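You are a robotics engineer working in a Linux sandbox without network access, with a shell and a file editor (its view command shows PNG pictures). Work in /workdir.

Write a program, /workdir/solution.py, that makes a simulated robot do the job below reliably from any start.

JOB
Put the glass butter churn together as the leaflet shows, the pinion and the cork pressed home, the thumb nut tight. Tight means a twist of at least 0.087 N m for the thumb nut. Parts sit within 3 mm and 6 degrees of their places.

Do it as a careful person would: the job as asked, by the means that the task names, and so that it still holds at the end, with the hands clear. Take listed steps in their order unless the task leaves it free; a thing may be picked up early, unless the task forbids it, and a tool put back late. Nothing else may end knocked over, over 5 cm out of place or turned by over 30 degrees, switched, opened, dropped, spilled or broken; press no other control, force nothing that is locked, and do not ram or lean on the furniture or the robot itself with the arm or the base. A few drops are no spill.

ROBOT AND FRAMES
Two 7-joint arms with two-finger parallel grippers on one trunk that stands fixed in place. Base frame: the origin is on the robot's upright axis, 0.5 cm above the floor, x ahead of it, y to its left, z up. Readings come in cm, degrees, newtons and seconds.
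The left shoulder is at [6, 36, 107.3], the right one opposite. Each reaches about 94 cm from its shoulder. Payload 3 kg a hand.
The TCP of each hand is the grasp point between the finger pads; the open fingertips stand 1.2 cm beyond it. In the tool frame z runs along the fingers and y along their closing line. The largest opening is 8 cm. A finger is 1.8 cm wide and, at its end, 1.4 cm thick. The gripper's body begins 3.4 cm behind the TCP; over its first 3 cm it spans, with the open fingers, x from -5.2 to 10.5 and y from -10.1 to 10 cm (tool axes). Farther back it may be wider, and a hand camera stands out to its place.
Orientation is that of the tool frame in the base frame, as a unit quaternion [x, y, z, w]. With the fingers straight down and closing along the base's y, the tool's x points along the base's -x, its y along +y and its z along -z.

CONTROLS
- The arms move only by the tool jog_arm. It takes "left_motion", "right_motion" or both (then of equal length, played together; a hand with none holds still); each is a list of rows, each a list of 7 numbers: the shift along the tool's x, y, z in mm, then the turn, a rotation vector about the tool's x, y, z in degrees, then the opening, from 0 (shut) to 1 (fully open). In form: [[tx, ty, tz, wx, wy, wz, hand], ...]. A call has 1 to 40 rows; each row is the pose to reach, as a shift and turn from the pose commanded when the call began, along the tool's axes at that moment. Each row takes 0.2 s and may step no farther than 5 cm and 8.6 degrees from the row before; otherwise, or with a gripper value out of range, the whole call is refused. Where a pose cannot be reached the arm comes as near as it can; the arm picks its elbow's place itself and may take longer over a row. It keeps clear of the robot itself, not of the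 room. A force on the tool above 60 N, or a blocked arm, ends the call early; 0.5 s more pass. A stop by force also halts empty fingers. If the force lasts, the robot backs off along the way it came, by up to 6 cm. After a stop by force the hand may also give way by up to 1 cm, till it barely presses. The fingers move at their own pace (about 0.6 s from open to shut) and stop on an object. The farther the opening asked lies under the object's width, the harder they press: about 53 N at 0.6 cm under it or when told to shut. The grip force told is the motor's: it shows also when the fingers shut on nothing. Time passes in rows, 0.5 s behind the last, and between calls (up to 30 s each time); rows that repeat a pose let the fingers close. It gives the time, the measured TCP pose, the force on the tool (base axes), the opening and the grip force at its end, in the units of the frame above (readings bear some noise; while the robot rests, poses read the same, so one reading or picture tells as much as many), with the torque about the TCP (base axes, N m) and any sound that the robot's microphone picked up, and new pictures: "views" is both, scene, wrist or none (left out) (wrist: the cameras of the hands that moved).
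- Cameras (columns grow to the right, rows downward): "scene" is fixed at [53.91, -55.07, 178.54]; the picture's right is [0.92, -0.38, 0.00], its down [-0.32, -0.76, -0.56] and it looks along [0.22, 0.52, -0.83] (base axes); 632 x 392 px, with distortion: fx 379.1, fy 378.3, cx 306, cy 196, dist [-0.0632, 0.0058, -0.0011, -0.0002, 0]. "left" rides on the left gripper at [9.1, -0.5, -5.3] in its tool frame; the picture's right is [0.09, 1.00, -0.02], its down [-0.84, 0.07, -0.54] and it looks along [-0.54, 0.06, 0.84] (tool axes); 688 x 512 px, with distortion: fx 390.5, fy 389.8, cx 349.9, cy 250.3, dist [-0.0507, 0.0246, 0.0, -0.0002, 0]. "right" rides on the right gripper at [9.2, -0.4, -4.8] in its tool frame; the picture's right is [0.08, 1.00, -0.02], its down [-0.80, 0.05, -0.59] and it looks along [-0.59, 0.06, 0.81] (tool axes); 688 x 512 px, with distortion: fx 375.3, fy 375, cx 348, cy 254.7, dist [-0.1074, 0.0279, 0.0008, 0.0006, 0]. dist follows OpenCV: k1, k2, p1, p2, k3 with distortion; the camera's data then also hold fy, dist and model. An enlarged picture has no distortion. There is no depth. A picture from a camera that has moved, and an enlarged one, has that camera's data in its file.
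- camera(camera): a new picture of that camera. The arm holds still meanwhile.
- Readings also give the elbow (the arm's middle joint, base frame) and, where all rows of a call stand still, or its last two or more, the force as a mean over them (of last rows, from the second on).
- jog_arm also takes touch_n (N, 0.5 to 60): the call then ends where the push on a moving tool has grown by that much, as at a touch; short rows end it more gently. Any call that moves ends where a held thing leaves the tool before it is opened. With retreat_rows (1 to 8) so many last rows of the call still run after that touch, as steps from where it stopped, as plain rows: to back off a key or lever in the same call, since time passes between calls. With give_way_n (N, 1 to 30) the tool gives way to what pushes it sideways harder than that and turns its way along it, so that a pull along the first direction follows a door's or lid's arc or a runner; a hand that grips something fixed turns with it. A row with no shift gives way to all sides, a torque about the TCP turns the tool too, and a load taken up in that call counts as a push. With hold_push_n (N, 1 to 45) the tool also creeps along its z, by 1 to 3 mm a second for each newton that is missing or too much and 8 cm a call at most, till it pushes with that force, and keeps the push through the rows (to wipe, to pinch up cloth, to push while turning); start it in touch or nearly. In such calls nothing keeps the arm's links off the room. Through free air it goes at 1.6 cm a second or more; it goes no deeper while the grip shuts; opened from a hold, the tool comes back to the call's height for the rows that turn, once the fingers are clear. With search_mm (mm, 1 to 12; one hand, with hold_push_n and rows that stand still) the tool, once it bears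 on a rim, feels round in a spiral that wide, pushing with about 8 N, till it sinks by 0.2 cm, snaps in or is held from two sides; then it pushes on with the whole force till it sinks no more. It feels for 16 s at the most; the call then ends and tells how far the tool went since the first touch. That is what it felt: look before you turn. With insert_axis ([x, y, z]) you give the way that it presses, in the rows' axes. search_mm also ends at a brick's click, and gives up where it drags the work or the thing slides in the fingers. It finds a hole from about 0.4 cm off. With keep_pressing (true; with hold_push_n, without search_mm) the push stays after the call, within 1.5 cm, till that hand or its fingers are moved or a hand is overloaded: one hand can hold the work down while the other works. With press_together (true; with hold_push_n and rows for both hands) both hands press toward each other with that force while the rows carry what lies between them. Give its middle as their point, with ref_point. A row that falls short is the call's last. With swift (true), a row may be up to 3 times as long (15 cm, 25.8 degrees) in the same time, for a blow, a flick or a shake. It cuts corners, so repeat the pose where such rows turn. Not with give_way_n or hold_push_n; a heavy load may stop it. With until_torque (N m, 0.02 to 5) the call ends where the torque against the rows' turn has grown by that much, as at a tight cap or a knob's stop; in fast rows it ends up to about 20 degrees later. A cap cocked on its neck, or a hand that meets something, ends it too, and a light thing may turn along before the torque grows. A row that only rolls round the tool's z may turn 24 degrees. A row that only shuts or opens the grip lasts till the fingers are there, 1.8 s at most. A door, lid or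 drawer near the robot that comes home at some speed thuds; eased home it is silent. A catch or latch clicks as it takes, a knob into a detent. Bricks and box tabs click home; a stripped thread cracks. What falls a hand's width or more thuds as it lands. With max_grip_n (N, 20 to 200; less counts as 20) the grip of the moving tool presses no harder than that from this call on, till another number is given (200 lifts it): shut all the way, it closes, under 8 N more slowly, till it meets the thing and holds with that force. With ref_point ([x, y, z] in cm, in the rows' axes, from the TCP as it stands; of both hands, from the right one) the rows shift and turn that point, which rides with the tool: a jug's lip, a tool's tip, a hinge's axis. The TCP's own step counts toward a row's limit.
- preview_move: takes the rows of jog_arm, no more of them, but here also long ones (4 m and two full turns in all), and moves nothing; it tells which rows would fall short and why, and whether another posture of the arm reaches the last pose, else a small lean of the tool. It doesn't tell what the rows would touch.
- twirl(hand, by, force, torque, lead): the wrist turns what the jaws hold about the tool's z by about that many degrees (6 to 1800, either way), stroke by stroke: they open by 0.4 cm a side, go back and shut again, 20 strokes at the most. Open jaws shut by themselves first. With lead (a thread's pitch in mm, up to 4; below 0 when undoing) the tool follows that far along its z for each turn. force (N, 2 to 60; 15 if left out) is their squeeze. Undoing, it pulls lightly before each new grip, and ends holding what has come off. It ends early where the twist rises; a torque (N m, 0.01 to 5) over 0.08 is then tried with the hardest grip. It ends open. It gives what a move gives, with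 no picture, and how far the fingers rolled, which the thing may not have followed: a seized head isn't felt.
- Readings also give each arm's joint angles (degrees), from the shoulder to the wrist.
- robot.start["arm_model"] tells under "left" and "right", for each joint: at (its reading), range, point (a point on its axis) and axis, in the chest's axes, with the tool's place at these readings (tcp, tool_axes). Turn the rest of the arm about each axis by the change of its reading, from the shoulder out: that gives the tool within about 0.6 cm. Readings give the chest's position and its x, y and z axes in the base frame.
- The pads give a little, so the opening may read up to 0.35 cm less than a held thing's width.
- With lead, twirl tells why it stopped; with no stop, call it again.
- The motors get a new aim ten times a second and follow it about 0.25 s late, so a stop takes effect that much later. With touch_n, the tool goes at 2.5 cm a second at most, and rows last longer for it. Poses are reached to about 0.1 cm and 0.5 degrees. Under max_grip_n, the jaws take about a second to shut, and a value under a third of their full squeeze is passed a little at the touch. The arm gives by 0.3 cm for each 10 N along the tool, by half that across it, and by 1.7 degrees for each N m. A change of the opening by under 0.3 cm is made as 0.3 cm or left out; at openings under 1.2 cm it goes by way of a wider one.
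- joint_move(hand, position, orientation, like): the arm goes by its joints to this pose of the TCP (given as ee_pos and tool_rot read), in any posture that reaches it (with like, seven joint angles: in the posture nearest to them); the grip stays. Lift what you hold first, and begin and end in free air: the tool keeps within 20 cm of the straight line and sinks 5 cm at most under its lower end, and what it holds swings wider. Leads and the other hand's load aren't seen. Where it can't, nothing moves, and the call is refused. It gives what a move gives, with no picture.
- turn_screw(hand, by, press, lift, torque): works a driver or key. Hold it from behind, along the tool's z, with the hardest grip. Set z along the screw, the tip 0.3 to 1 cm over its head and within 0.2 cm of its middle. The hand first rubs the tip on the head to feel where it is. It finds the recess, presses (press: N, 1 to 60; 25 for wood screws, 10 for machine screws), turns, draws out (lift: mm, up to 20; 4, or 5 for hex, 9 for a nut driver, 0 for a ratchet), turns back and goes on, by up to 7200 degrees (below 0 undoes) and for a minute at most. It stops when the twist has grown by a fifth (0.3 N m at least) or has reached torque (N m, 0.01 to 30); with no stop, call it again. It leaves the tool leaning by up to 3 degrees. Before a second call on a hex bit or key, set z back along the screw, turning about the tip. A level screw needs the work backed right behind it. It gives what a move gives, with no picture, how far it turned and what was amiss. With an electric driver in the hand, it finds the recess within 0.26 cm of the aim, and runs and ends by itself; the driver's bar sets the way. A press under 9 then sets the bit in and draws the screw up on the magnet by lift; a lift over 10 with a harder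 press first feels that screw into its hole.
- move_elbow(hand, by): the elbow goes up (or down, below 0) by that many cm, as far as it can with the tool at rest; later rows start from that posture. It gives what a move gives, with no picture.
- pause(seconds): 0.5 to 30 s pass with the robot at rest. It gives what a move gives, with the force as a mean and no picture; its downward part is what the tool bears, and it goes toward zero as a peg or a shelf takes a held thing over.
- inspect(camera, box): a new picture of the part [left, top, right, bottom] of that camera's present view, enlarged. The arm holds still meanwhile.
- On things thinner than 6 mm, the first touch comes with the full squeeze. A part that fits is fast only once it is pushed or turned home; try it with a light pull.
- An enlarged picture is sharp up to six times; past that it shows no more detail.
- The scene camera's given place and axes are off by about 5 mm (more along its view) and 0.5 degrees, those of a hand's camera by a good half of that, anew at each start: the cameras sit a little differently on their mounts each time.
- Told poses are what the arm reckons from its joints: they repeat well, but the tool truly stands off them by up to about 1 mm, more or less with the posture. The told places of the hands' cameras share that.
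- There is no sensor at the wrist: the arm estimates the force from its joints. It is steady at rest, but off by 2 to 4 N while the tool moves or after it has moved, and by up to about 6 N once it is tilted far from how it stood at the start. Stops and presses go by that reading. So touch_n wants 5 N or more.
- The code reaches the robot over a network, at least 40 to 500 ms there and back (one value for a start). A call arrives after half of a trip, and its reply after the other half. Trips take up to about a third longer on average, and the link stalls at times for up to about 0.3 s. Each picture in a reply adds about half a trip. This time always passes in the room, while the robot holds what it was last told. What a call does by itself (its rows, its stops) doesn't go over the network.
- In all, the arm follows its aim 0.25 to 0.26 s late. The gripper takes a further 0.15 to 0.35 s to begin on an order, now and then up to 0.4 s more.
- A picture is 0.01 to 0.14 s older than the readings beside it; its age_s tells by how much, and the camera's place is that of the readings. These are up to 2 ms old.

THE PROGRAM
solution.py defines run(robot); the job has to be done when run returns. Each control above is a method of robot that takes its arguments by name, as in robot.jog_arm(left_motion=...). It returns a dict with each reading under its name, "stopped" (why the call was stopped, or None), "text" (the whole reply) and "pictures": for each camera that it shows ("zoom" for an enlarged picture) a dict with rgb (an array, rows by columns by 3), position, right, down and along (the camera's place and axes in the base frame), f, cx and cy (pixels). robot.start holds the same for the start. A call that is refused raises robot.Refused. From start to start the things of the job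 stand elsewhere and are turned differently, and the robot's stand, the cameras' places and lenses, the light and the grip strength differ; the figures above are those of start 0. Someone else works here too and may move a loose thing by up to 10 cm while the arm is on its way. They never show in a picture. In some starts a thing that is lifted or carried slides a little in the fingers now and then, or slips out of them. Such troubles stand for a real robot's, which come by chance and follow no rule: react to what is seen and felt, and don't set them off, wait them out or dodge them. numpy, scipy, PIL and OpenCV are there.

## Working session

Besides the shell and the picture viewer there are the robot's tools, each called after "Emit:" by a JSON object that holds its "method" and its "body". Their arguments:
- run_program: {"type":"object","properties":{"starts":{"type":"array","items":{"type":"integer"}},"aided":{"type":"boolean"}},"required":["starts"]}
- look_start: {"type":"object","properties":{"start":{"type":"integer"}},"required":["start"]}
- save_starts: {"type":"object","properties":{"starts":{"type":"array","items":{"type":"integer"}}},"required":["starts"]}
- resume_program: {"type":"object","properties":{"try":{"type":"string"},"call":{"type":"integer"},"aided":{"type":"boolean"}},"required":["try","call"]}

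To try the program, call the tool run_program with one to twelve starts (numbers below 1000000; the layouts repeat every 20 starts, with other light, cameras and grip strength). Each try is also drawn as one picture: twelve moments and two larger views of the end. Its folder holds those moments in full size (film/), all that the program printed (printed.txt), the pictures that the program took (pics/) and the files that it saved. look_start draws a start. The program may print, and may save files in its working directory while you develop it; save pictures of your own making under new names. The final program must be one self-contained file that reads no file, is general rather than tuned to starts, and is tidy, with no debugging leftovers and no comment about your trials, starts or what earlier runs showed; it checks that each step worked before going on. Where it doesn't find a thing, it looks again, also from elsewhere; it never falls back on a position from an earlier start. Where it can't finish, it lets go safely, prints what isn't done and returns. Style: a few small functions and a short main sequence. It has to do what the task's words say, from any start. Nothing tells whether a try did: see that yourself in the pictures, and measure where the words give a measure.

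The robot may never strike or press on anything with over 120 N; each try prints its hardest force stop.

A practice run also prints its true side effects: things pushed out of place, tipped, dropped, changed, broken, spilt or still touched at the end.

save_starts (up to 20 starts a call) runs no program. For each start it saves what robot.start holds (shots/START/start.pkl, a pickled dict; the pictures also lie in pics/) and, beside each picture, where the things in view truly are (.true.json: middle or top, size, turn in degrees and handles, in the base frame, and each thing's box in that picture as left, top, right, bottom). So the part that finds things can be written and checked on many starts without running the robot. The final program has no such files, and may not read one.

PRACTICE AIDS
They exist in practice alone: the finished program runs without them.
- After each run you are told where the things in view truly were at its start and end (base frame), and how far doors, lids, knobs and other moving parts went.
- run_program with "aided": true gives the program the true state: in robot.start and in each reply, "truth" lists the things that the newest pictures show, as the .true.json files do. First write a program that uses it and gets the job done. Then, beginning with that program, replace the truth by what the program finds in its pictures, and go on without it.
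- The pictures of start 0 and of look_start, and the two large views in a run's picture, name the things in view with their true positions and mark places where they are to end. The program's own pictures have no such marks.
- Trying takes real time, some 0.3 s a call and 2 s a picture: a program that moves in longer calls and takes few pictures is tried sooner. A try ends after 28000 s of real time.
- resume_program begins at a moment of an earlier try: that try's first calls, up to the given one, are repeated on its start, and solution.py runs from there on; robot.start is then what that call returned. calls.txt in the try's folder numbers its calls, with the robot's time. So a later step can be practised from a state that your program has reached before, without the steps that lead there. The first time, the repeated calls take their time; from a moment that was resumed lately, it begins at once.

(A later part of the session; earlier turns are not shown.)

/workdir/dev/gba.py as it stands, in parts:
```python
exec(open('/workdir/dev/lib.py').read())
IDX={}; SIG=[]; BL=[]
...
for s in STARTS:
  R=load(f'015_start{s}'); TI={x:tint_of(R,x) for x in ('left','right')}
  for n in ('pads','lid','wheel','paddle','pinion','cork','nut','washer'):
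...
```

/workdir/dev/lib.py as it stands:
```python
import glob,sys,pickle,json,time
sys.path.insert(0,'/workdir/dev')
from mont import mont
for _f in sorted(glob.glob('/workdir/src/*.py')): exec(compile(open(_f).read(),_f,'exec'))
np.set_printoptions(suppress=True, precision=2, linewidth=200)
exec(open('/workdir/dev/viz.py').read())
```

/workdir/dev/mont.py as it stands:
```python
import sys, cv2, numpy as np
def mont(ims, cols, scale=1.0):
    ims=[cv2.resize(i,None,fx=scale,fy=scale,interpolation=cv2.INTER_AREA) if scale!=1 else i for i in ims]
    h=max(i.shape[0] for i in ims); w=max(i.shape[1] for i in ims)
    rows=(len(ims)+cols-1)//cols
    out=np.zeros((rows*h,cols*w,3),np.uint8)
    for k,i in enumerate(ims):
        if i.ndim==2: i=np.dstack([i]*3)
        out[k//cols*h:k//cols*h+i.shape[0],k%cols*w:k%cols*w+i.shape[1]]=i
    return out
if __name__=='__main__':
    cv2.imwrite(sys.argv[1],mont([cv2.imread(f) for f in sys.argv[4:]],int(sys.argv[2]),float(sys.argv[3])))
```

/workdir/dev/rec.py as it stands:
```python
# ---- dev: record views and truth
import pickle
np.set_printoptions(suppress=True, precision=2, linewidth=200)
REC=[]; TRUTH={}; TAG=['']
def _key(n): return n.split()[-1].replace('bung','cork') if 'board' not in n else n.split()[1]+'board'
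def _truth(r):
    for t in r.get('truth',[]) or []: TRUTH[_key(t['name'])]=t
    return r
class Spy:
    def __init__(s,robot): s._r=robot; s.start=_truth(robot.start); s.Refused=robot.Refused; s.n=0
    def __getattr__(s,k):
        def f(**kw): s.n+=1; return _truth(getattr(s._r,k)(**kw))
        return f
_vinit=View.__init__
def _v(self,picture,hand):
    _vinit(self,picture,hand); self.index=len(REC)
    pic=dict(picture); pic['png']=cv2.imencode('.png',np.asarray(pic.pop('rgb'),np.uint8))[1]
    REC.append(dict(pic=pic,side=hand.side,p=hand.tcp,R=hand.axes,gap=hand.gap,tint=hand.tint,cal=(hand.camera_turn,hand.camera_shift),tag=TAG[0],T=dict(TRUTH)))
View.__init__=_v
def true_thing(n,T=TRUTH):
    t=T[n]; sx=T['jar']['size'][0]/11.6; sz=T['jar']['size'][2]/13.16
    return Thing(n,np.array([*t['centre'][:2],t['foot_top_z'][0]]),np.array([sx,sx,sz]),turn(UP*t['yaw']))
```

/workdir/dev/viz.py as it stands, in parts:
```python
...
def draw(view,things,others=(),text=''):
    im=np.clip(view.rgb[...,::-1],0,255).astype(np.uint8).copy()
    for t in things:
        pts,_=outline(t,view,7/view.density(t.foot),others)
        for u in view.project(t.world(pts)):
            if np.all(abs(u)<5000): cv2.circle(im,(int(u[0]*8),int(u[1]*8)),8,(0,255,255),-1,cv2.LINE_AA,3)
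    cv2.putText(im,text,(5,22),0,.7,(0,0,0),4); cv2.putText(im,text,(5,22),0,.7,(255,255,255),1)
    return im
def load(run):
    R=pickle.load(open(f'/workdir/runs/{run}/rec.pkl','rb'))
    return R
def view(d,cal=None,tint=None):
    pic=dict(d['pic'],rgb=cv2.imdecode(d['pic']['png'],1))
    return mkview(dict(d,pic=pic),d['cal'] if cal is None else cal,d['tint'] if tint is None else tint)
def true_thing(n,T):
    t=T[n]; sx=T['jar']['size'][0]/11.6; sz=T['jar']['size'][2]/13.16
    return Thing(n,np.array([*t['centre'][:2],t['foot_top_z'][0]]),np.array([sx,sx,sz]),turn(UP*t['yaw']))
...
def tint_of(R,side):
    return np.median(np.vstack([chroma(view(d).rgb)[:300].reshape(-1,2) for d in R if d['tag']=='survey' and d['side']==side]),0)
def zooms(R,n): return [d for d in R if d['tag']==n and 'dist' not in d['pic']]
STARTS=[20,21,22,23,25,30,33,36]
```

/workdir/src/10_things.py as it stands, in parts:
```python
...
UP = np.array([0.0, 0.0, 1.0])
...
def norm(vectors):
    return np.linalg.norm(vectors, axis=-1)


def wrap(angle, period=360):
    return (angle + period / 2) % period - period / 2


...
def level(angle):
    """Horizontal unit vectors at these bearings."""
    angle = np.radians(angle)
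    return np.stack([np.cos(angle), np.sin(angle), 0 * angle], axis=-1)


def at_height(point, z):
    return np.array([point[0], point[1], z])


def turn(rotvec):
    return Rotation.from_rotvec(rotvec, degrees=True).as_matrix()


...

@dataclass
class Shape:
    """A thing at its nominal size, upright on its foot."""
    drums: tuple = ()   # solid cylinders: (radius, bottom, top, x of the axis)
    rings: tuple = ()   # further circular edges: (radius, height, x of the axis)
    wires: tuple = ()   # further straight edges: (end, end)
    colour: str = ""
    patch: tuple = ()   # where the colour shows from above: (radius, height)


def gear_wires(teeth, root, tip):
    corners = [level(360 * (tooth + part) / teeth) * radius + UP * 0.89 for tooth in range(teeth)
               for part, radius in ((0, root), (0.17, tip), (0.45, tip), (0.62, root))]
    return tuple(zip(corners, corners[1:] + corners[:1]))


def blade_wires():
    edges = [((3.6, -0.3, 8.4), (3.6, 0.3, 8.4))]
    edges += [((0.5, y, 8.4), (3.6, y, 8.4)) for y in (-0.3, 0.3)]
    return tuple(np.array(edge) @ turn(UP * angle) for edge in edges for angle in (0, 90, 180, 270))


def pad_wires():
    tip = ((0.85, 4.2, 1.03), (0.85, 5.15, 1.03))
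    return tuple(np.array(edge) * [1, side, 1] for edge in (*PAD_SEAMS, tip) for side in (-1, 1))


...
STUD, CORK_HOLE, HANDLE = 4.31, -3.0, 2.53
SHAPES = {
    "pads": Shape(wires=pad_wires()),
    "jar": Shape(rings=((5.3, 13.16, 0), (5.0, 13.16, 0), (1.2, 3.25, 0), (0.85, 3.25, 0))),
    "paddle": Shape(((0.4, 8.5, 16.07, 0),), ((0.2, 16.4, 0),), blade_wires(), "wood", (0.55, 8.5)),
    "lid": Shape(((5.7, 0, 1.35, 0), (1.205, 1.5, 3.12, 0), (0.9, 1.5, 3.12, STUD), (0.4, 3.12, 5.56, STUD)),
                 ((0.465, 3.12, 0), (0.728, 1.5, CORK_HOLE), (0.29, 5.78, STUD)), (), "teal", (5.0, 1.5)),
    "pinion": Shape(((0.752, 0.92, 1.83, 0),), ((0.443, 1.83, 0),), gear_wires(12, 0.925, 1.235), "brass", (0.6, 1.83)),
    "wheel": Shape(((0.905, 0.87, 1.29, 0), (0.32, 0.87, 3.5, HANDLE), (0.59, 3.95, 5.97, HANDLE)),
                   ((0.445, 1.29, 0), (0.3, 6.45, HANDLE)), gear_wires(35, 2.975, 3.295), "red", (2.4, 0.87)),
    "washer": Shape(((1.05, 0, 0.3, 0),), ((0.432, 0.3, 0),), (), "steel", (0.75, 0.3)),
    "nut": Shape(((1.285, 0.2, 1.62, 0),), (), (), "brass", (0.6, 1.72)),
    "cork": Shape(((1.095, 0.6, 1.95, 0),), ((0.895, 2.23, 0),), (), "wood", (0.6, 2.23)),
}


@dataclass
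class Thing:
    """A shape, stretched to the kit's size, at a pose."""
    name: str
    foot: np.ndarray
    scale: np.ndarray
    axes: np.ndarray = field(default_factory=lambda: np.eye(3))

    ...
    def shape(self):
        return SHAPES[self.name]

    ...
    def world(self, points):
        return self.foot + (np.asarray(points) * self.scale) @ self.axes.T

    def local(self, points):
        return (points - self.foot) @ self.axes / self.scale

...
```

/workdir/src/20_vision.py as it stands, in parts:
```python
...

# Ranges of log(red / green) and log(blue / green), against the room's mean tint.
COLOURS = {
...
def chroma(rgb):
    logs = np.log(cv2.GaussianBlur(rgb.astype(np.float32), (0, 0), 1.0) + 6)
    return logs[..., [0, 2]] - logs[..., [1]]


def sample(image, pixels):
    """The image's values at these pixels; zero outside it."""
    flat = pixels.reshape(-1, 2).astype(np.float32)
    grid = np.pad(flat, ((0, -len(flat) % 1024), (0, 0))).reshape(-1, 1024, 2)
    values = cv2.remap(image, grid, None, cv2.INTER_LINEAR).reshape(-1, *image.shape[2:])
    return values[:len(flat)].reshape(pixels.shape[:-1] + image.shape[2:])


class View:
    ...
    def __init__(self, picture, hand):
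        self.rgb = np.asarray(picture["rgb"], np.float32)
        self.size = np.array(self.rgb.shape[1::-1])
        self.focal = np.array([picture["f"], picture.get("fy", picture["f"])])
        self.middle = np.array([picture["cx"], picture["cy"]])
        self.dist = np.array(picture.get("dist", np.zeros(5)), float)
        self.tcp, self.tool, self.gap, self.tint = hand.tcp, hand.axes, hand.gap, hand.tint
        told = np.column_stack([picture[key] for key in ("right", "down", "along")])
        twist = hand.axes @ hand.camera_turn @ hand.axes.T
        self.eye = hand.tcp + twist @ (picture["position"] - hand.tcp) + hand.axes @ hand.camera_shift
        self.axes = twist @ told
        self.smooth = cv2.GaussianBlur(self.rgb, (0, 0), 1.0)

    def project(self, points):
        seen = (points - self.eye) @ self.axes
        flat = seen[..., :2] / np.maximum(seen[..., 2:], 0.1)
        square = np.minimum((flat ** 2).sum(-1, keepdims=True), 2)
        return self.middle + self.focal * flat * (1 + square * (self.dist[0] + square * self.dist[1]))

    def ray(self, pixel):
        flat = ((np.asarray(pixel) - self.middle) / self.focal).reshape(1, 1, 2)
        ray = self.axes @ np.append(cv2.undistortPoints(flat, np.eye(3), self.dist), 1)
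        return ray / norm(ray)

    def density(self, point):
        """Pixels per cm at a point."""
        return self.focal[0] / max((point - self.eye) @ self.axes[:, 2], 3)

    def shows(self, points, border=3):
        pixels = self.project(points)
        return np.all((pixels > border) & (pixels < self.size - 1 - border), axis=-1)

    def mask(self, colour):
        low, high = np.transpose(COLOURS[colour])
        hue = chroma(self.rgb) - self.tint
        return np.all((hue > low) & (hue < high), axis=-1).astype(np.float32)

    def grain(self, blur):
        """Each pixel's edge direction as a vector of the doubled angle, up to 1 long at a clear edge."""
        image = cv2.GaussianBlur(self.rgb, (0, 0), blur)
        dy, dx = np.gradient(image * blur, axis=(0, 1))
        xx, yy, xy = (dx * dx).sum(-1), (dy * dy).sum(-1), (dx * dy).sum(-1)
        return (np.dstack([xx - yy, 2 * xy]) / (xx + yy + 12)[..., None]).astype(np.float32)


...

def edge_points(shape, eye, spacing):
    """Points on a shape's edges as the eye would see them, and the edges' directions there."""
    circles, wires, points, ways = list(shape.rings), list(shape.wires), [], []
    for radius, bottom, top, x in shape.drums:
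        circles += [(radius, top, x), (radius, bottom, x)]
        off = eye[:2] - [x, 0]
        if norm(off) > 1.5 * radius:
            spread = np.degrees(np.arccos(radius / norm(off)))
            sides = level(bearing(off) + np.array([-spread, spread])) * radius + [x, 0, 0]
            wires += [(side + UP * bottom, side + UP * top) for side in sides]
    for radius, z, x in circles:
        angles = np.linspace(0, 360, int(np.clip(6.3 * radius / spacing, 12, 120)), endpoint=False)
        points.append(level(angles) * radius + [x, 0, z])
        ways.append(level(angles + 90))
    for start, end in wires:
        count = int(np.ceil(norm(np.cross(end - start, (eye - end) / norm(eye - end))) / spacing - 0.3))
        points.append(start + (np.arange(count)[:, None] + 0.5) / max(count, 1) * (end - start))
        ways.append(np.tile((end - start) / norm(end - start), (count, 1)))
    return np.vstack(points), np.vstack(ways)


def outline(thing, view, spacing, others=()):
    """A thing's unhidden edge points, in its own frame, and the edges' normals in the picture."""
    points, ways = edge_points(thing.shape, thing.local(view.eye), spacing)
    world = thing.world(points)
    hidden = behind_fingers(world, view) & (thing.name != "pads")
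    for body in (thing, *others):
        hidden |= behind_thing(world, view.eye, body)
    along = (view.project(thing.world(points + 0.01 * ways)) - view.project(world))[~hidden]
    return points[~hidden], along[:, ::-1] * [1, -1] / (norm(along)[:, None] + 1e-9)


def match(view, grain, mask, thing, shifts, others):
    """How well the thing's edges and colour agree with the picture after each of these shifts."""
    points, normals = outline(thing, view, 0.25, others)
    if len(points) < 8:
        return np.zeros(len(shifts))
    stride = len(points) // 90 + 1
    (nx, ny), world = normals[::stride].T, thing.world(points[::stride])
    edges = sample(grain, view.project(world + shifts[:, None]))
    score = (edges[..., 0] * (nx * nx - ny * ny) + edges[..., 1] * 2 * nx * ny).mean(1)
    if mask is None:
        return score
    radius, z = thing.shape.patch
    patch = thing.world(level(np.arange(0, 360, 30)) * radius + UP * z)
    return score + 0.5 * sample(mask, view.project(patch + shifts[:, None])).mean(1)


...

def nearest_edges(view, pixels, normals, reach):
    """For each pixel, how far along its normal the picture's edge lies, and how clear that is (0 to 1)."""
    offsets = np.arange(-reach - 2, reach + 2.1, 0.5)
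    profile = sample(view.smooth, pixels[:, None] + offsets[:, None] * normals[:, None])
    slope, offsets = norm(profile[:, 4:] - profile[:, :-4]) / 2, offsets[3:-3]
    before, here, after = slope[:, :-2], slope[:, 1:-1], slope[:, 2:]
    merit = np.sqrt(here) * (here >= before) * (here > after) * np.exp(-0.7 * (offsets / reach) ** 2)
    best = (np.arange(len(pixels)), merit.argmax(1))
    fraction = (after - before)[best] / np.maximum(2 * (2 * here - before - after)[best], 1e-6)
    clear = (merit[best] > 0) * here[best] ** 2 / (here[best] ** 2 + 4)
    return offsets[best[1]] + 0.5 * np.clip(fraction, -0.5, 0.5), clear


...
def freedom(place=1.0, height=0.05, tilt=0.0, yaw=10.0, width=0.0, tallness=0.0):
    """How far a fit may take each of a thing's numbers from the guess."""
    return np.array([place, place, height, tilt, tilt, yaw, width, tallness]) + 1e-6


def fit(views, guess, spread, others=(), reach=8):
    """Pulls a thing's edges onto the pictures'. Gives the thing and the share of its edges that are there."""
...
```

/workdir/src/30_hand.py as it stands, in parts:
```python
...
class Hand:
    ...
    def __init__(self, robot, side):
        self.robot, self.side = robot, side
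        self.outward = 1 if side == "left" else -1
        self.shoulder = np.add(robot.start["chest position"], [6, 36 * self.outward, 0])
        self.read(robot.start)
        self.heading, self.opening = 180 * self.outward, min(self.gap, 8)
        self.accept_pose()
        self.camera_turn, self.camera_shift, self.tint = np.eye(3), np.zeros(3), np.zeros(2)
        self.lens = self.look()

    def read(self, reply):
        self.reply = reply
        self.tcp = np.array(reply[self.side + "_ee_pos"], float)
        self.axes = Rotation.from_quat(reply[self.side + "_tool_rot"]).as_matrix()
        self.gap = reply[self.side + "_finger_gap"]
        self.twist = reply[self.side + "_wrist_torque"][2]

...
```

View /tmp/a.png

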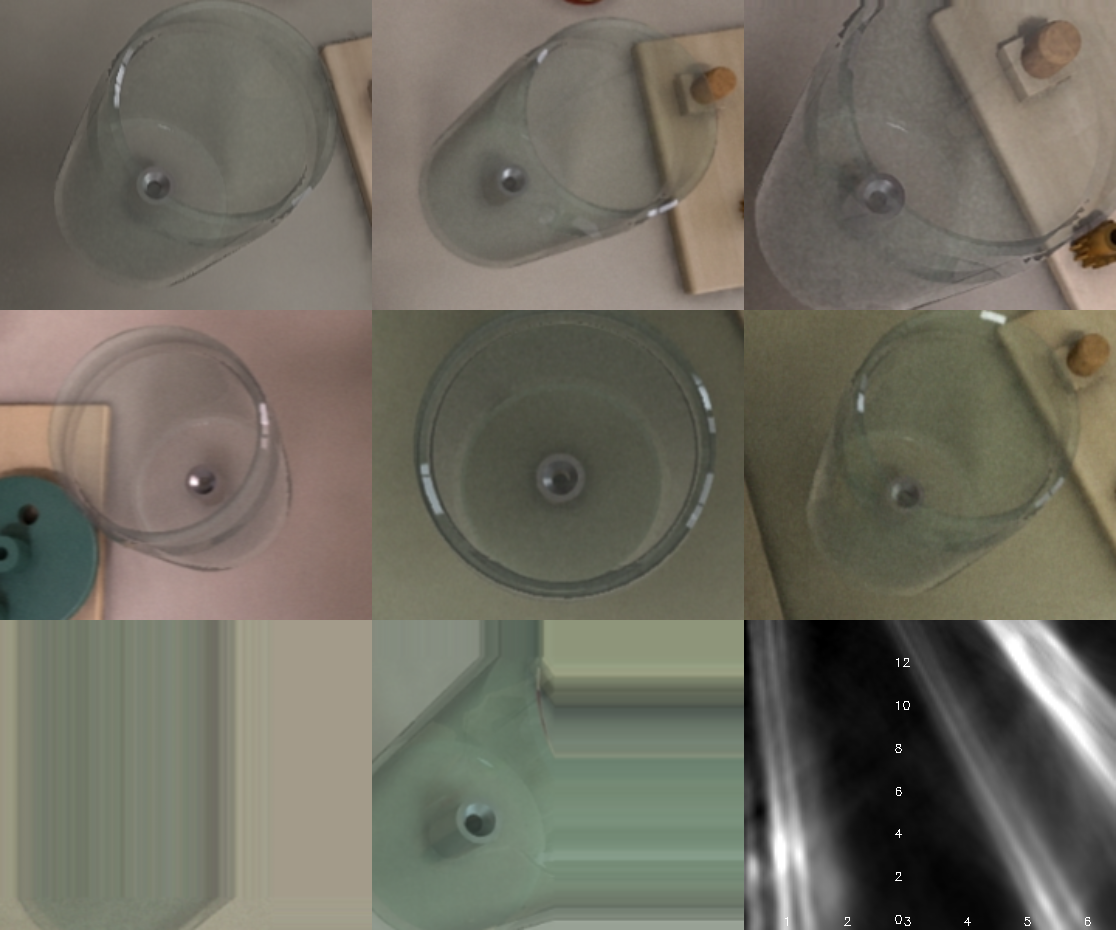

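```bash
cd /workdir && python3 - <<'E'
s=open('/workdir/src/10_things.py').read()
a=s.index('@dataclass\nclass Shape'); b=s.index("def gear_wires")
s=s[:a]+'''@dataclass
class Shape:
    """A thing at its nominal size, upright on its foot."""
    drums: tuple = ()   # solid cylinders: (radius, bottom, top, x of the axis)
    rings: tuple = ()   # further circular edges: (radius, height, x of the axis)
    wires: tuple = ()   # further straight edges: (end, end)
    bulk: tuple = ()    # further cylinders that a hand has to keep out of
    colour: str = ""
    patch: tuple = ()   # where the colour shows from above: (radius, height)
    yaws: tuple = (0,)  # turns about its axis that look different


'''+s[b:]
a=s.index('SHAPES = {'); b=s.index("}\n\n\n@dataclass\nclass Thing")
s=s[:a]+'''SHAPES = {
    "pads": Shape(wires=pad_wires()),
    "jar": Shape(rings=((4.9, 12.2, 0), (5.4, 13, 0), (5.35, 0.6, 0), (1.2, 3.2, 0), (0.9, 3.2, 0), (0.44, 2.5, 0)),
                 bulk=((5.8, 0, 13.16, 0),)),
    "paddle": Shape(drums=((0.4, 8.5, 16.07, 0),), rings=((0.2, 16.4, 0),), wires=blade_wires(),
                    bulk=((3.7, 3, 8.5, 0), (0.4, 0, 16.4, 0)), colour="wood", patch=(0.55, 8.5),
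                    yaws=range(0, 90, 6)),
    "lid": Shape(drums=((5.7, 0, 1.35, 0), (1.205, 1.5, 3.12, 0), (0.9, 1.5, 3.12, STUD), (0.4, 3.12, 5.56, STUD)),
                 rings=((0.465, 3.12, 0), (0.728, 1.5, CORK_HOLE), (0.29, 5.78, STUD)), bulk=((0.4, 3, 5.8, STUD),),
                 colour="teal", patch=(5.0, 1.5), yaws=range(0, 360, 3)),
    "stud": Shape(drums=((0.4, 4.8, 5.56, 0),), rings=((0.29, 5.78, 0),)),
    "pinion": Shape(drums=((0.752, 0.92, 1.83, 0),), rings=((0.443, 1.83, 0),), wires=gear_wires(12, 0.925, 1.235),
                    bulk=((1.24, 0, 0.9, 0),), colour="brass", patch=(0.65, 1.83), yaws=range(0, 30, 5)),
    "wheel": Shape(drums=((0.905, 0.87, 1.29, 0), (0.32, 0.87, 3.5, HANDLE), (0.59, 3.95, 5.97, HANDLE)),
                   rings=((0.445, 1.29, 0), (0.3, 6.45, HANDLE)), wires=gear_wires(35, 2.975, 3.295),
                   bulk=((3.3, 0, 0.9, 0), (0.62, 3.5, 6.5, HANDLE)), colour="red", patch=(2.4, 0.87),
                   yaws=range(0, 360, 2)),
    "washer": Shape(drums=((1.05, 0, 0.3, 0),), rings=((0.432, 0.3, 0),), colour="steel", patch=(0.75, 0.3)),
    "nut": Shape(drums=((1.285, 0.2, 1.62, 0),), bulk=((1.3, 0, 1.72, 0),), colour="brass", patch=(0.6, 1.72)),
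    "cork": Shape(drums=((1.095, 0.6, 1.95, 0),), rings=((0.895, 2.23, 0),), bulk=((1.1, 0, 2.23, 0),),
                  colour="wood", patch=(0.6, 2.23)),
'''+s[b:]
s+='''
    def cylinders(self):
        """Upright cylinders that hold the thing: rows of x, y, top, radius."""
        return np.array([[*self.world([x, 0, top]), radius * self.scale[0]]
                         for radius, _, top, x in self.shape.drums + self.shape.bulk])

    def hull(self):
        """Points all round the thing."""
        return self.world(np.vstack([level(np.arange(0, 360, 30)) * radius + [x, 0, z]
                                     for radius, *ends, x in self.shape.drums + self.shape.bulk for z in ends]))
'''
open('/workdir/src/10_things.py','w').write(s)

s=open('/workdir/src/20_vision.py').read()
a=s.index('    for radius, z, x in circles:'); b=s.index("def outline")
s=s[:a]+'''    for radius, z, x in circles:
        angles = np.linspace(0, 360, int(np.clip(6.3 * radius / spacing, 12, most)), endpoint=False)
        points.append(level(angles) * radius + [x, 0, z])
        ways.append(level(angles + 90))
    starts, ends = np.reshape(wires, (-1, 2, 3)).transpose(1, 0, 2)
    counts = np.ceil(norm(np.cross(ends - starts, eye - ends)) / norm(eye - ends) / spacing - 0.3)
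    wire, place = np.nonzero(np.arange(counts.max(initial=0)) < counts[:, None])
    spans = (ends - starts)[wire]
    points.append(starts[wire] + ((place + 0.5) / counts[wire])[:, None] * spans)
    return np.vstack(points), np.vstack(ways + [spans / norm(spans)[:, None]])


'''+s[b:]
s=s.replace("def edge_points(shape, eye, spacing):","def edge_points(shape, eye, spacing, most):").replace("def outline(thing, view, spacing, others=()):","def outline(thing, view, spacing, others=(), most=120):").replace("thing.local(view.eye), spacing)","thing.local(view.eye), spacing, most)")
a=s.index('def match('); b=s.index("def nearest_edges")
s=s[:a]+'''def edge_match(view, grain, thing, shifts, others):
    """How well the thing's edges agree with the picture after each of these shifts."""
    points, normals = outline(thing, view, 0.25, others, most=24)
    if len(points) < 8:
        return np.zeros(len(shifts))
    nx, ny = normals.T
    edges = sample(grain, view.project(thing.world(points) + shifts[:, None]))
    return (edges[..., 0] * (nx * nx - ny * ny) + edges[..., 1] * 2 * nx * ny).mean(1)


def colour_match(view, thing, shifts):
    """How much of the thing's colour shows where it should after each of these shifts."""
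    if not thing.shape.colour:
        return np.ones(len(shifts))
    radius, z = thing.shape.patch
    patch = thing.world(level(np.arange(0, 360, 30)) * radius + UP * z)
    return sample(view.mask(thing.shape.colour), view.project(patch + shifts[:, None])).mean(1)


def search(view, guess, radius, step, yaws=(0,), count=1, others=()):
    """The best matches for a thing on a level grid around a guess, each at least 2 cm from the better ones."""
    ticks = np.arange(-round(radius / step), round(radius / step) + 1) * step
    shifts = np.stack(np.meshgrid(ticks, ticks, [0.0]), -1).reshape(-1, 3)
    shifts = shifts[norm(shifts) < radius + step / 2]
    colours = colour_match(view, guess, shifts)
    likely = np.argsort(-colours)[:5000 if guess.shape.colour else None]
    shifts, grain = shifts[likely], view.grain(max(0.7, 0.4 * step * view.density(guess.foot)))
    turned = [replace(guess, axes=guess.axes @ turn(UP * yaw)) for yaw in yaws]
    scores = 0.4 * colours[likely] + [edge_match(view, grain, thing, shifts, others) for thing in turned]
    found = []
    for _ in range(count):
        yaw, place = np.unravel_index(scores.argmax(), scores.shape)
        found.append(replace(turned[yaw], foot=guess.foot + shifts[place]))
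        scores[:, norm(shifts - shifts[place]) < 2] = -9
    return found


'''+s[b:]
open('/workdir/src/20_vision.py','w').write(s)
E
cat > /tmp/a.py <<'E'
exec(open('/workdir/dev/lib.py').read())
for n,side in (('lid','left'),('paddle','left'),('jar','left'),('pinion','right'),('wheel','right'),('washer','right'),('nut','right'),('cork','right')):
    o=[]; t0=time.time(); k=0; C=[]
    for s in STARTS:
        R=load(f'015_start{s}'); ti=tint_of(R,side); T=[d for d in R if d['tag']=='paddle'][0]['T']; w=''
        for d in [d for d in R if d['side']==side and d['tag']=='survey']+[d for d in R if d['tag']==dict(left='lid',right='cork')[side]][:1]:
            v=view(d,tint=ti); t=true_thing(n,T)
            if v.shows(t.hull()).mean()<.7: w+='.'; continue
            g=Thing(n,at_height(v.eye,t.foot[2]+.2),t.scale*[1,1,1/t.scale[2] if n=='paddle' else 1]); k+=1
            if norm(g.foot-t.foot)>27: w+=','; continue
            c=search(v,g,28,.25,g.shape.yaws[:15],5); e=[norm((x.foot-t.foot)[:2])<1.3 for x in c]
            w+=str(e.index(True)) if any(e) else 'X'; C.append(colour_match(v,t,np.zeros((1,3)))[0])
        o.append(w)
    print(n,*o,round((time.time()-t0)/k,1),np.sort(C)[:6])
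E
python3 /tmp/a.py
```

```text
lid 000 000 000 000 000 000 0.0 0.0 0.8 [0.55 0.85 0.92 0.92 0.92 0.92]
paddle .00 00. ... .00 .0. 00. 0.0 00. 0.8 [0.14 0.54 0.66 0.67 0.71 0.75]
jar 0.. 0.. 0.. 000 00. 0.0 ... ... 0.5 [1. 1. 1. 1. 1. 1.]
pinion 100 000 110 000 000 000 010 000 0.2 [0.   0.   0.   0.01 0.02 0.1 ]
wheel 000 000 000 210 000 0X0 000 000 1.5 [0.   0.08 0.17 0.29 0.58 0.75]
washer XXX ,XX ,XX XXX X4X X0X .XX ,XX 0.1 [1. 1. 1. 1. 1. 1.]
nut 0X. ,1. 00. 00. 10X 112 ,0X ,00 0.1 [0.   0.   0.   0.   0.25 1.  ]
cork 100 010 000 0,0 000 000 010 000 0.1 [0.78 0.86 0.97 1.   1.   1.  ]
```

```bash
cd /workdir && cat > /tmp/a.py <<'E'
exec(open('/workdir/dev/lib.py').read())
from collections import defaultdict
D=defaultdict(list)
def col(v,P): return np.median(sample(chroma(v.rgb),v.project(P)),0)
ring=lambda r,z: level(np.arange(0,360,30))*r+UP*z
for s in STARTS:
    R=load(f'015_start{s}')
    for side,names in (('left',('lid','paddle')),('right',('pinion','wheel','washer','nut','cork'))):
        ti=tint_of(R,side); V=[view(d) for d in R if d['side']==side and d['tag']=='survey']
        v=V[0]; F=np.array([[.9,sg*5.1,z] for sg in(-1,1) for z in (.5,.65,.8)])@v.tool.T+v.tcp; fi=col(v,F)
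        F=np.array([[.9,sg*4.6,z] for sg in(-1,1) for z in (.5,.65,.8)])@v.tool.T+v.tcp; pa=col(v,F)
        if side=='right': print(s,'median',ti,'finger',fi,'pad',pa,end=' ')
        for n in names:
            if (s,n)==(22,'nut'): continue
            for k,d in enumerate([d for d in R if d['tag']==n][:3]):
                v=view(d); t=true_thing(n,d['T']); c=col(v,t.world(ring(*t.shape.patch) if n!='paddle' else level(np.arange(0,360,90))*2+UP*8.5))
                b=col(v,t.world(ring(1.9,0)))
                D[n].append(np.r_[c,c-ti,c-fi,c-b])
                if n=='washer':
                    D['board'].append(np.r_[b,b-ti,b-fi,0,0])
                    if k<2: print('washer',c,end=' ' if k==0 else '\n')
for n,a in D.items(): print(f'{n:7}',*[f'{lo:5.2f}..{hi:5.2f}'+(' |' if i%2 else '') for i,(lo,hi) in enumerate(zip(np.min(a,0),np.max(a,0)))])
E
python3 /tmp/a.py
```

```text
20 median [ 0.01 -0.11] finger [-0.02 -0.08] pad [ 0.03 -0.09] washer [-0.01 -0.05] washer [ 0.09 -0.03]
21 median [ 0.03 -0.09] finger [-0.   -0.06] pad [ 0.04 -0.08] washer [ 0.01 -0.04] washer [ 0.08 -0.02]
22 median [ 0.12 -0.11] finger [ 0.08 -0.07] pad [ 0.11 -0.11] washer [ 0.08 -0.02] washer [ 0.09 -0.03]
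23 median [ 0.15 -0.15] finger [ 0.1  -0.08] pad [ 0.13 -0.12] washer [ 0.12 -0.09] washer [ 0.14 -0.07]
25 median [-0.02 -0.25] finger [-0.05 -0.16] pad [-0.02 -0.18] washer [-0.03 -0.12] washer [-0.   -0.05]
30 median [ 0.05 -0.27] finger [ 0.04 -0.14] pad [ 0.05 -0.21] washer [ 0.02 -0.12] washer [-0.04 -0.11]
33 median [ 0.07 -0.08] finger [ 0.03 -0.02] pad [ 0.05 -0.03] washer [0.04 0.02] washer [0.03 0.09]
36 median [ 0.08 -0.1 ] finger [ 0.02 -0.04] pad [ 0.03 -0.06] washer [ 0.04 -0.02] washer [-0.04 -0.1 ]
lid     -0.43..-0.17 -0.22..-0.07 | -0.40..-0.25 -0.16.. 0.07 | -0.37..-0.24 -0.20..-0.05 | -0.04.. 0.03 -0.02.. 0.04 |
paddle   0.18.. 0.40 -0.73..-0.21 |  0.14.. 0.31 -0.51..-0.07 |  0.18.. 0.34 -0.65..-0.18 |  0.02.. 0.13 -0.30..-0.04 |
pinion   0.15.. 0.40 -1.66..-0.66 |  0.10.. 0.36 -1.50..-0.55 |  0.11.. 0.39 -1.57..-0.58 |  0.13.. 0.24 -1.37..-0.49 |
wheel    0.78.. 1.19 -0.54.. 0.21 |  0.72.. 1.11 -0.27.. 0.34 |  0.74.. 1.18 -0.40.. 0.27 | -0.01.. 0.02 -0.02.. 0.01 |
washer  -0.04.. 0.14 -0.12.. 0.10 | -0.12.. 0.08 -0.03.. 0.20 | -0.08.. 0.11 -0.09.. 0.12 | -0.14..-0.06  0.11.. 0.21 |
board    0.03.. 0.25 -0.31..-0.06 | -0.03.. 0.17 -0.18.. 0.03 | -0.01.. 0.20 -0.24..-0.04 |  0.00.. 0.00  0.00.. 0.00 |
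nut      0.17.. 0.39 -1.97..-0.67 |  0.12.. 0.35 -1.82..-0.56 |  0.13.. 0.39 -1.89..-0.59 |  0.12.. 0.25 -1.69..-0.51 |
cork     0.21.. 0.41 -0.64..-0.24 |  0.15.. 0.35 -0.48..-0.15 |  0.17.. 0.39 -0.55..-0.20 |  0.14.. 0.24 -0.34..-0.11 |
```

```bash
cd /workdir && python3 - <<'E'
s=open('/workdir/src/20_vision.py').read()
a=s.index('# Ranges of log'); b=s.index("def sample")
s=s[:a]+'''# Ranges of log(red / green) and log(blue / green), less those of the surroundings.
COLOURS = {
    "teal": ((-1.5, -0.18), (-0.3, 0.5)),
    "red": ((0.38, 3.0), (-0.45, 0.8)),
    "brass": ((0.04, 0.6), (-4.0, -0.38)),
    "wood": ((0.08, 0.42), (-0.65, -0.04)),
    "steel": ((-0.25, -0.025), (0.05, 0.45)),
}


'''+s[b:]
a=s.index('    def mask(self'); b=s.index("    def grain")
s=s[:a]+'''    def mask(self, colour, window):
        """Where a colour stands out from the `window` pixels around it."""
        logs = np.log(self.smooth + 6)
        hue = logs - logs[..., [1]]
        small = np.clip(128 + 100 * hue[4::8, 4::8], 0, 255).astype(np.uint8)
        half = int(np.clip(window / 16, 3, 40))
        around = cv2.medianBlur(np.pad(small, ((half, half), (half, half), (0, 0)), "reflect"), 2 * half + 1)
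        hue -= (cv2.resize(around[half:-half, half:-half], tuple(self.size)) - 127.5) / 100
        low, high = np.transpose(COLOURS[colour])
        return np.all((hue[..., ::2] > low) & (hue[..., ::2] < high), axis=-1).astype(np.float32)

'''+s[b:]
s=s.replace("self.tcp, self.tool, self.gap, self.tint = hand.tcp, hand.axes, hand.gap, hand.tint","self.tcp, self.tool, self.gap = hand.tcp, hand.axes, hand.gap")
s=s.replace("    return sample(view.mask(thing.shape.colour), view","    mask = view.mask(thing.shape.colour, 6 * thing.cylinders()[:, 3].max() * view.density(thing.foot))\n    return sample(mask, view")
s=s.replace("[:5000 if guess.shape.colour else None]","[:2000 if len(yaws) > 1 else None]")
s+='''

def recognise(view, guess, slack, spread, others=(), any_yaw=True):
    """Finds a thing up to `slack` away from a guess and fits it."""
    yaws = guess.shape.yaws if any_yaw else (0,)
    step = max(slack / 12, 0.05)
    rough = search(view, guess, slack, step, yaws[:15], others=others)[0]
    if len(yaws) > 15:
        rough = search(view, rough, 0.1, 0.1, yaws, others=others)[0]
    return fit([view], rough, spread, others, reach=np.clip(0.15 * view.density(guess.foot), 5, 14))


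def rough_lid(views):
    """The lid's place and size, from its patch of colour in two or more pictures."""
    sights = []
    for view in views:
        mask = cv2.morphologyEx(view.mask("teal", 600).astype(np.uint8), cv2.MORPH_OPEN, np.ones((5, 5)))
        outlines = cv2.findContours(mask, cv2.RETR_EXTERNAL, cv2.CHAIN_APPROX_NONE)[0]
        discs = [(cv2.contourArea(cv2.convexHull(line)), *cv2.minEnclosingCircle(line)) for line in outlines]
        discs = [(area, middle) for area, middle, radius in discs if radius > 25 and area > 2.4 * radius ** 2]
        if discs:
            area, middle = max(discs)
            sights.append((view, np.eye(3) - np.outer(view.ray(middle), view.ray(middle)), np.sqrt(area / np.pi)))
    if len(sights) < 2:
        return None
    top = np.linalg.solve(sum(across for _, across, _ in sights), sum(across @ view.eye for view, across, _ in sights))
    width = np.median([radius / view.density(top) for view, _, radius in sights]) / 5.7
    return Thing("lid", top - UP * 1.2, np.array([width, width, 1])) if 0.7 < width < 1.35 else None
'''
open('/workdir/src/20_vision.py','w').write(s)
s=open('/workdir/src/30_hand.py').read()
s=s.replace("self.camera_turn, self.camera_shift, self.tint = np.eye(3), np.zeros(3), np.zeros(2)","self.camera_turn, self.camera_shift = np.eye(3), np.zeros(3)")
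open('/workdir/src/30_hand.py','w').write(s)
E
sed -i 's/tint=hand.tint,/tint=0,/' dev/rec.py
cat > /tmp/a.py <<'E'
exec(open('/workdir/dev/lib.py').read())
ims=[]
for s in STARTS:
    R=load(f'015_start{s}'); T=[d for d in R if d['tag']=='paddle'][0]['T']; t=true_thing('lid',T)
    g=rough_lid([view(d) for d in R if d['side']=='left' and d['tag']=='survey']); print(s,g and (g.foot-t.foot,round(g.scale[0]/t.scale[0],3)))
for n,side in (('paddle','left'),('pinion','right'),('wheel','right'),('washer','right'),('nut','right'),('cork','right')):
    o=[]; t0=time.time(); k=0; C=[]
    for s in STARTS:
        R=load(f'015_start{s}'); T=[d for d in R if d['tag']=='paddle'][0]['T']; w=''
        for d in [d for d in R if d['side']==side and d['tag']=='survey']+[d for d in R if d['tag']==dict(left='lid',right='cork')[side]][:1]:
            v=view(d); t=true_thing(n,T)
            if v.shows(t.hull()).mean()<.7: w+='.'; continue
            g=Thing(n,at_height(v.eye,t.foot[2]+.2),t.scale*[1,1,1/t.scale[2] if n=='paddle' else 1]); k+=1
            if norm(g.foot-t.foot)>27: w+=','; continue
            c=search(v,g,28,.25,g.shape.yaws[:15],5); e=[norm((x.foot-t.foot)[:2])<1.3 for x in c]
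            w+=str(e.index(True)) if any(e) else 'X'; C.append(colour_match(v,t,np.zeros((1,3)))[0])
            if w[-1] in 'X234': ims.append(draw(v,c,text=f'{s} {n}'))
        o.append(w)
    print(n,*o,round((time.time()-t0)/k,1),np.sort(C)[:6])
if ims: cv2.imwrite('/tmp/a.png',mont(ims[:4],2))
E
python3 /tmp/a.py
```

```text
20 (array([-0.17,  0.05, -0.22]), np.float64(0.974))
21 (array([0.08, 0.15, 0.2 ]), np.float64(0.964))
22 (array([ 0.03,  0.11, -0.16]), np.float64(0.978))
23 (array([ 0.1 ,  0.04, -0.06]), np.float64(0.964))
25 (array([-0.21, -0.47, -0.75]), np.float64(0.965))
30 (array([ 0.1 , -0.14,  0.07]), np.float64(0.966))
33 (array([ 0.09,  0.27, -0.26]), np.float64(0.919))
36 None
paddle .00 00. ... .00 .0. 00. 0.0 00. 0.4 [0.57 0.69 0.75 0.75 0.82 0.82]
pinion 000 000 000 000 000 000 000 000 0.1 [0.35 0.5  0.52 0.55 0.55 0.65]
wheel 000 000 000 000 000 000 000 000 0.6 [0.67 0.69 0.75 0.75 0.75 0.75]
washer 000 ,00 ,00 000 000 000 .00 ,00 0.2 [0.52 0.75 0.83 0.9  0.93 0.98]
nut 11. ,1. 10. 00. 10X 11X ,03 ,00 0.1 [0.   0.31 0.46 0.9  1.   1.  ]
cork 100 000 000 0,0 000 000 010 000 0.2 [0.76 0.97 1.   1.   1.   1.  ]
```

View /tmp/a.png

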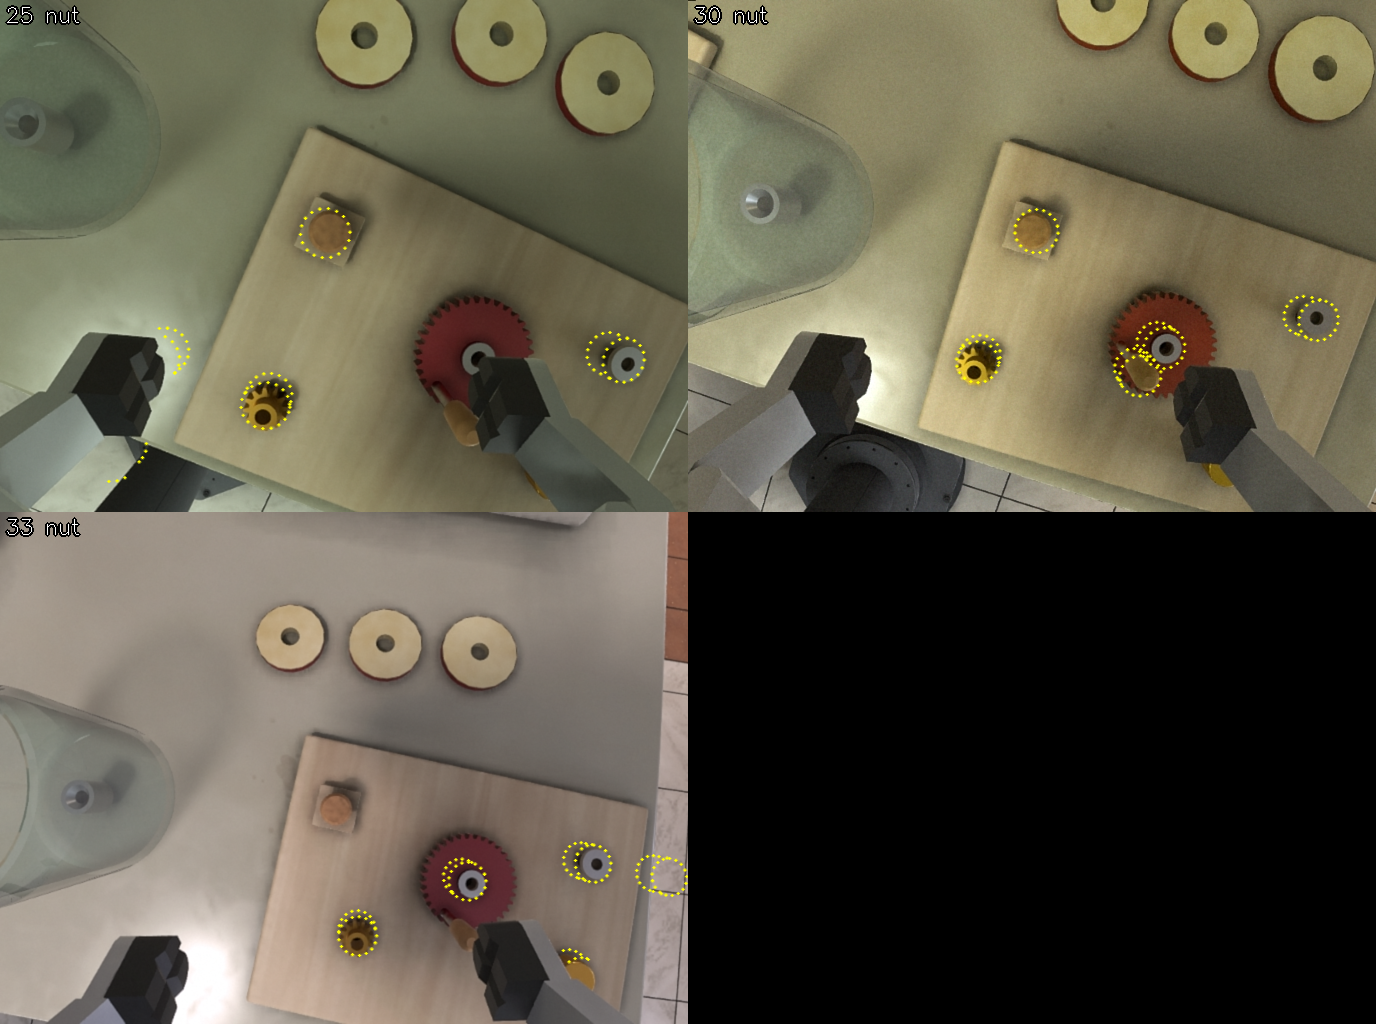

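```bash
cd /workdir && cat > /tmp/a.py <<'E'
exec(open('/workdir/dev/lib.py').read())
from collections import defaultdict
rng=np.random.default_rng(0); Q=defaultdict(list); E=defaultdict(list)
small=('pinion','washer','nut','cork')
for s in STARTS:
    R=load(f'015_start{s}')
    for n in ('lid','paddle','jar','wheel')+small:
        for k,d in enumerate(zooms(R,n)[:4]):
            if (s,n)==(22,'nut') and k: continue
            v=view(d); t=true_thing(n,d['T'])
            for m in (set(small+(n,)) if n in small+('wheel',) and k==0 else (n,)):
                g=Thing(m,at_height(t.foot,true_thing(m,R[-1]['T']).foot[2])+rng.normal(size=3)*[.3,.3,.1],t.scale)
                f,q=recognise(v,g,1.2,freedom(height=.3)); Q[m,n].append((q,colour_match(v,f,np.zeros((1,3)))[0]))
                if m==n:
                    e=np.r_[f.foot-t.foot,wrap(f.yaw-t.yaw,dict(paddle=90,pinion=30,lid=360,wheel=360).get(n,1e-3))]; E[n].append(e)
                    if norm(e[:3])>.4 or abs(e[3])>2: print('bad',s,n,k,e,q)
for (m,n),a in sorted(Q.items()): a=np.array(a); print(m,'on',n,*((np.sort(a[:,0])[:3],np.sort(a[:,1])[:3],'err',np.mean(E[n],0),np.std(E[n],0)) if m==n else (a.max(0),)))
E
time python3 /tmp/a.py
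```

```text
bad 20 wheel 0 [  0.08   0.06  -0.16 123.04] 0.8361344537815126
bad 20 wheel 1 [   0.09    0.04   -0.15 -164.95] 0.8078512396694215
bad 20 wheel 2 [   0.08    0.06   -0.14 -164.9 ] 0.7907407407407407
bad 20 nut 0 [ 0.01  0.11 -0.43  0.  ] 0.825
bad 21 wheel 2 [   0.08   -0.01   -0.09 -153.82] 0.8092485549132948
bad 21 nut 0 [-0.01  0.13 -0.43  0.  ] 0.8083333333333333
bad 22 paddle 0 [0.14 0.16 0.14 2.57] 0.3854166666666667
bad 22 wheel 1 [   0.09   -0.06   -0.1  -123.06] 0.7983193277310925
bad 22 wheel 2 [   0.07   -0.06   -0.08 -123.09] 0.812133072407045
bad 22 wheel 3 [   0.11   -0.04   -0.05 -112.66] 0.7922077922077922
bad 23 nut 0 [-0.02  0.07 -0.44 -0.  ] 0.75
bad 25 paddle 0 [-0.02  0.11  0.01  2.68] 0.4263157894736842
bad 25 wheel 0 [ 0.1  -0.17  0.01 10.76] 0.8401727861771058
bad 25 wheel 1 [   0.06   -0.17    0.03 -122.97] 0.7888198757763976
bad 25 wheel 2 [   0.09   -0.16    0.01 -112.7 ] 0.8333333333333334
bad 25 wheel 3 [   0.1    -0.12    0.02 -133.11] 0.8019417475728156
bad 30 wheel 0 [   0.05   -0.12   -0.04 -102.88] 0.8275862068965517
bad 30 wheel 1 [   0.05   -0.13   -0.04 -113.16] 0.8087318087318087
bad 30 wheel 2 [   0.03   -0.14   -0.06 -113.16] 0.809433962264151
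bad 30 wheel 3 [  0.08  -0.11  -0.04 -30.9 ] 0.8061420345489443
bad 33 wheel 0 [  0.     0.03  -0.03 102.87] 0.8160676532769556
bad 33 wheel 1 [   0.01   -0.04   -0.02 -174.87] 0.8008213552361396
bad 33 wheel 2 [   0.     -0.01   -0.01 -174.85] 0.789279112754159
bad 33 wheel 3 [   0.01   -0.04    0.03 -174.89] 0.7899461400359067
bad 36 wheel 0 [  0.12  -0.09  -0.06 -10.73] 0.8521739130434782
bad 36 wheel 1 [  0.13  -0.12  -0.06 -10.73] 0.8204592901878914
bad 36 wheel 2 [   0.15   -0.12   -0.07 -165.03] 0.8181818181818182
bad 36 nut 0 [ 0.04 -0.04 -0.5  -0.  ] 0.8166666666666667
cork on cork [0.77 0.79 0.83] [1. 1. 1.] err [-0.01  0.01 -0.06  0.  ] [0.04 0.09 0.07 0.  ]
cork on nut [0.25 0.51]
cork on pinion [0.34 0.83]
cork on washer [0.39 0.  ]
cork on wheel [0.67 0.  ]
jar on jar [0.61 0.68 0.72] [1. 1. 1.] err [ 0.02  0.01  0.06 -0.  ] [0.05 0.08 0.1  0.  ]
lid on lid [0.75 0.79 0.8 ] [0.67 0.75 0.75] err [-0.01  0.01 -0.08  0.27] [0.05 0.11 0.1  0.58]
nut on cork [0.42 0.23]
nut on nut [0.58 0.64 0.66] [1. 1. 1.] err [-0.01 -0.   -0.14  0.  ] [0.05 0.07 0.21 0.  ]
nut on pinion [0.43 1.  ]
nut on washer [0.32 0.  ]
nut on wheel [0.41 0.  ]
paddle on paddle [0.39 0.43 0.48] [0.   0.25 0.25] err [ 0.02  0.05 -0.07  0.25] [0.05 0.09 0.12 1.11]
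pinion on cork [0.25 0.35]
pinion on nut [0.21 1.  ]
pinion on pinion [0.84 0.84 0.85] [1. 1. 1.] err [0.   0.01 0.04 0.31] [0.04 0.09 0.05 0.32]
pinion on washer [0.22 0.  ]
pinion on wheel [0.35 0.  ]
washer on cork [0.41 0.  ]
washer on nut [0.31 0.  ]
washer on pinion [0.41 0.  ]
washer on washer [0.64 0.87 0.89] [0.92 1.   1.  ] err [-0.   -0.02 -0.02  0.  ] [0.04 0.07 0.07 0.  ]
washer on wheel [0.47 0.  ]
wheel on wheel [0.79 0.79 0.79] [0.99 1.   1.  ] err [  0.07  -0.05  -0.06 -63.93] [ 0.04  0.07  0.05 82.53]
real	0m39.736s
user	0m38.687s
sys	0m1.708s
```

```bash
cd /workdir && python3 - <<'E'
s=open('/workdir/src/10_things.py').read()
s=s.replace("    yaws: tuple = (0,)  # turns about its axis that look different\n","    yaws: tuple = (0,)  # turns about its axis that change its outline\n    turns: tuple = ()   # turns that only move its stud or handle\n")
s=s.replace("yaws=range(0, 360, 3)","turns=range(0, 360, 3)").replace("yaws=range(0, 360, 2)","yaws=range(0, 10, 2), turns=tuple(np.arange(35) * 360 / 35)").replace("yaws=range(0, 90, 6)","yaws=range(0, 90, 4)")
s=s.replace('''    "nut": Shape(drums=((1.285, 0.2, 1.62, 0),), bulk=((1.3, 0, 1.72, 0),), colour="brass", patch=(0.6, 1.72)),''','''    "nut": Shape(drums=((1.3, 0.25, 1.55, 0),), rings=((1.25, 1.7, 0),), bulk=((1.3, 0, 1.72, 0),),
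                 colour="brass", patch=(0.6, 1.72)),''')
open('/workdir/src/10_things.py','w').write(s)
s=open('/workdir/src/20_vision.py').read()
a=s.index("def recognise"); b=s.index("def rough_lid")
s=s[:a]+'''def recognise(view, guess, slack, spread, others=()):
    """Finds a thing up to `slack` away from a guess, at any turn, and fits it."""
    reach = np.clip(0.15 * view.density(guess.foot), 5, 14)
    rough = search(view, guess, slack, max(slack / 12, 0.05), guess.shape.yaws, others=others)[0]
    if guess.shape.turns:
        rough = fit([view], rough, spread, others, reach)[0]
        rough = search(view, rough, 0, 0.12, guess.shape.turns, others=others)[0]
    return fit([view], rough, spread, others, reach)


'''+s[b:]
open('/workdir/src/20_vision.py','w').write(s)
E
cat > /tmp/a.py <<'E'
exec(open('/workdir/dev/lib.py').read())
rng=np.random.default_rng(0); ims=[]
for n in ('paddle','wheel','nut'):
    E=[];Q=[]
    for s in STARTS:
        R=load(f'015_start{s}')
        for k,d in enumerate(zooms(R,n)[:4]):
            if (s,n)==(22,'nut') and k: continue
            v=view(d); t=true_thing(n,d['T'])
            f,q=recognise(v,Thing(n,t.foot+rng.normal(size=3)*[.3,.3,.1],t.scale),1.2,freedom(height=.3))
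            e=np.r_[f.foot-t.foot,wrap(f.yaw-t.yaw,dict(paddle=90,wheel=360).get(n,1e-3))]; E.append(e); Q.append(q)
            if norm(e[:3])>.4 or abs(e[3])>2: print('bad',s,n,k,e,q)
            if n=='paddle' and q<.62: ims.append(draw(v,[f],text=f'{s} {q:.2f}'))
    print(n,np.sort(Q)[:5],np.mean(E,0),np.std(E,0))
cv2.imwrite('/tmp/a.png',mont(ims[:6],3,.7))
E
python3 /tmp/a.py
```

```text
paddle [0.65 0.65 0.66 0.68 0.68] [ 0.02  0.04 -0.06 -0.04] [0.05 0.08 0.17 0.41]
bad 22 wheel 2 [   0.07   -0.06   -0.08 -143.66] 0.8180039138943248
bad 25 wheel 3 [   0.1    -0.12    0.02 -133.11] 0.8019417475728156
bad 36 wheel 2 [   0.15   -0.12   -0.07 -144.46] 0.8249027237354085
wheel [0.8  0.81 0.81 0.82 0.82] [  0.07  -0.05  -0.06 -13.15] [ 0.04  0.07  0.05 40.96]
nut [0.54 0.57 0.59 0.6  0.61] [-0.02 -0.   -0.11 -0.  ] [0.05 0.07 0.14 0.  ]Traceback (most recent call last):
  File "/tmp/a.py", line 15, in <module>
    cv2.imwrite('/tmp/a.png',mont(ims[:6],3,.7))
                             ~~~~^^^^^^^^^^^^^^
  File "/workdir/dev/mont.py", line 4, in mont
    h=max(i.shape[0] for i in ims); w=max(i.shape[1] for i in ims)
ValueError: max() iterable argument is empty
```

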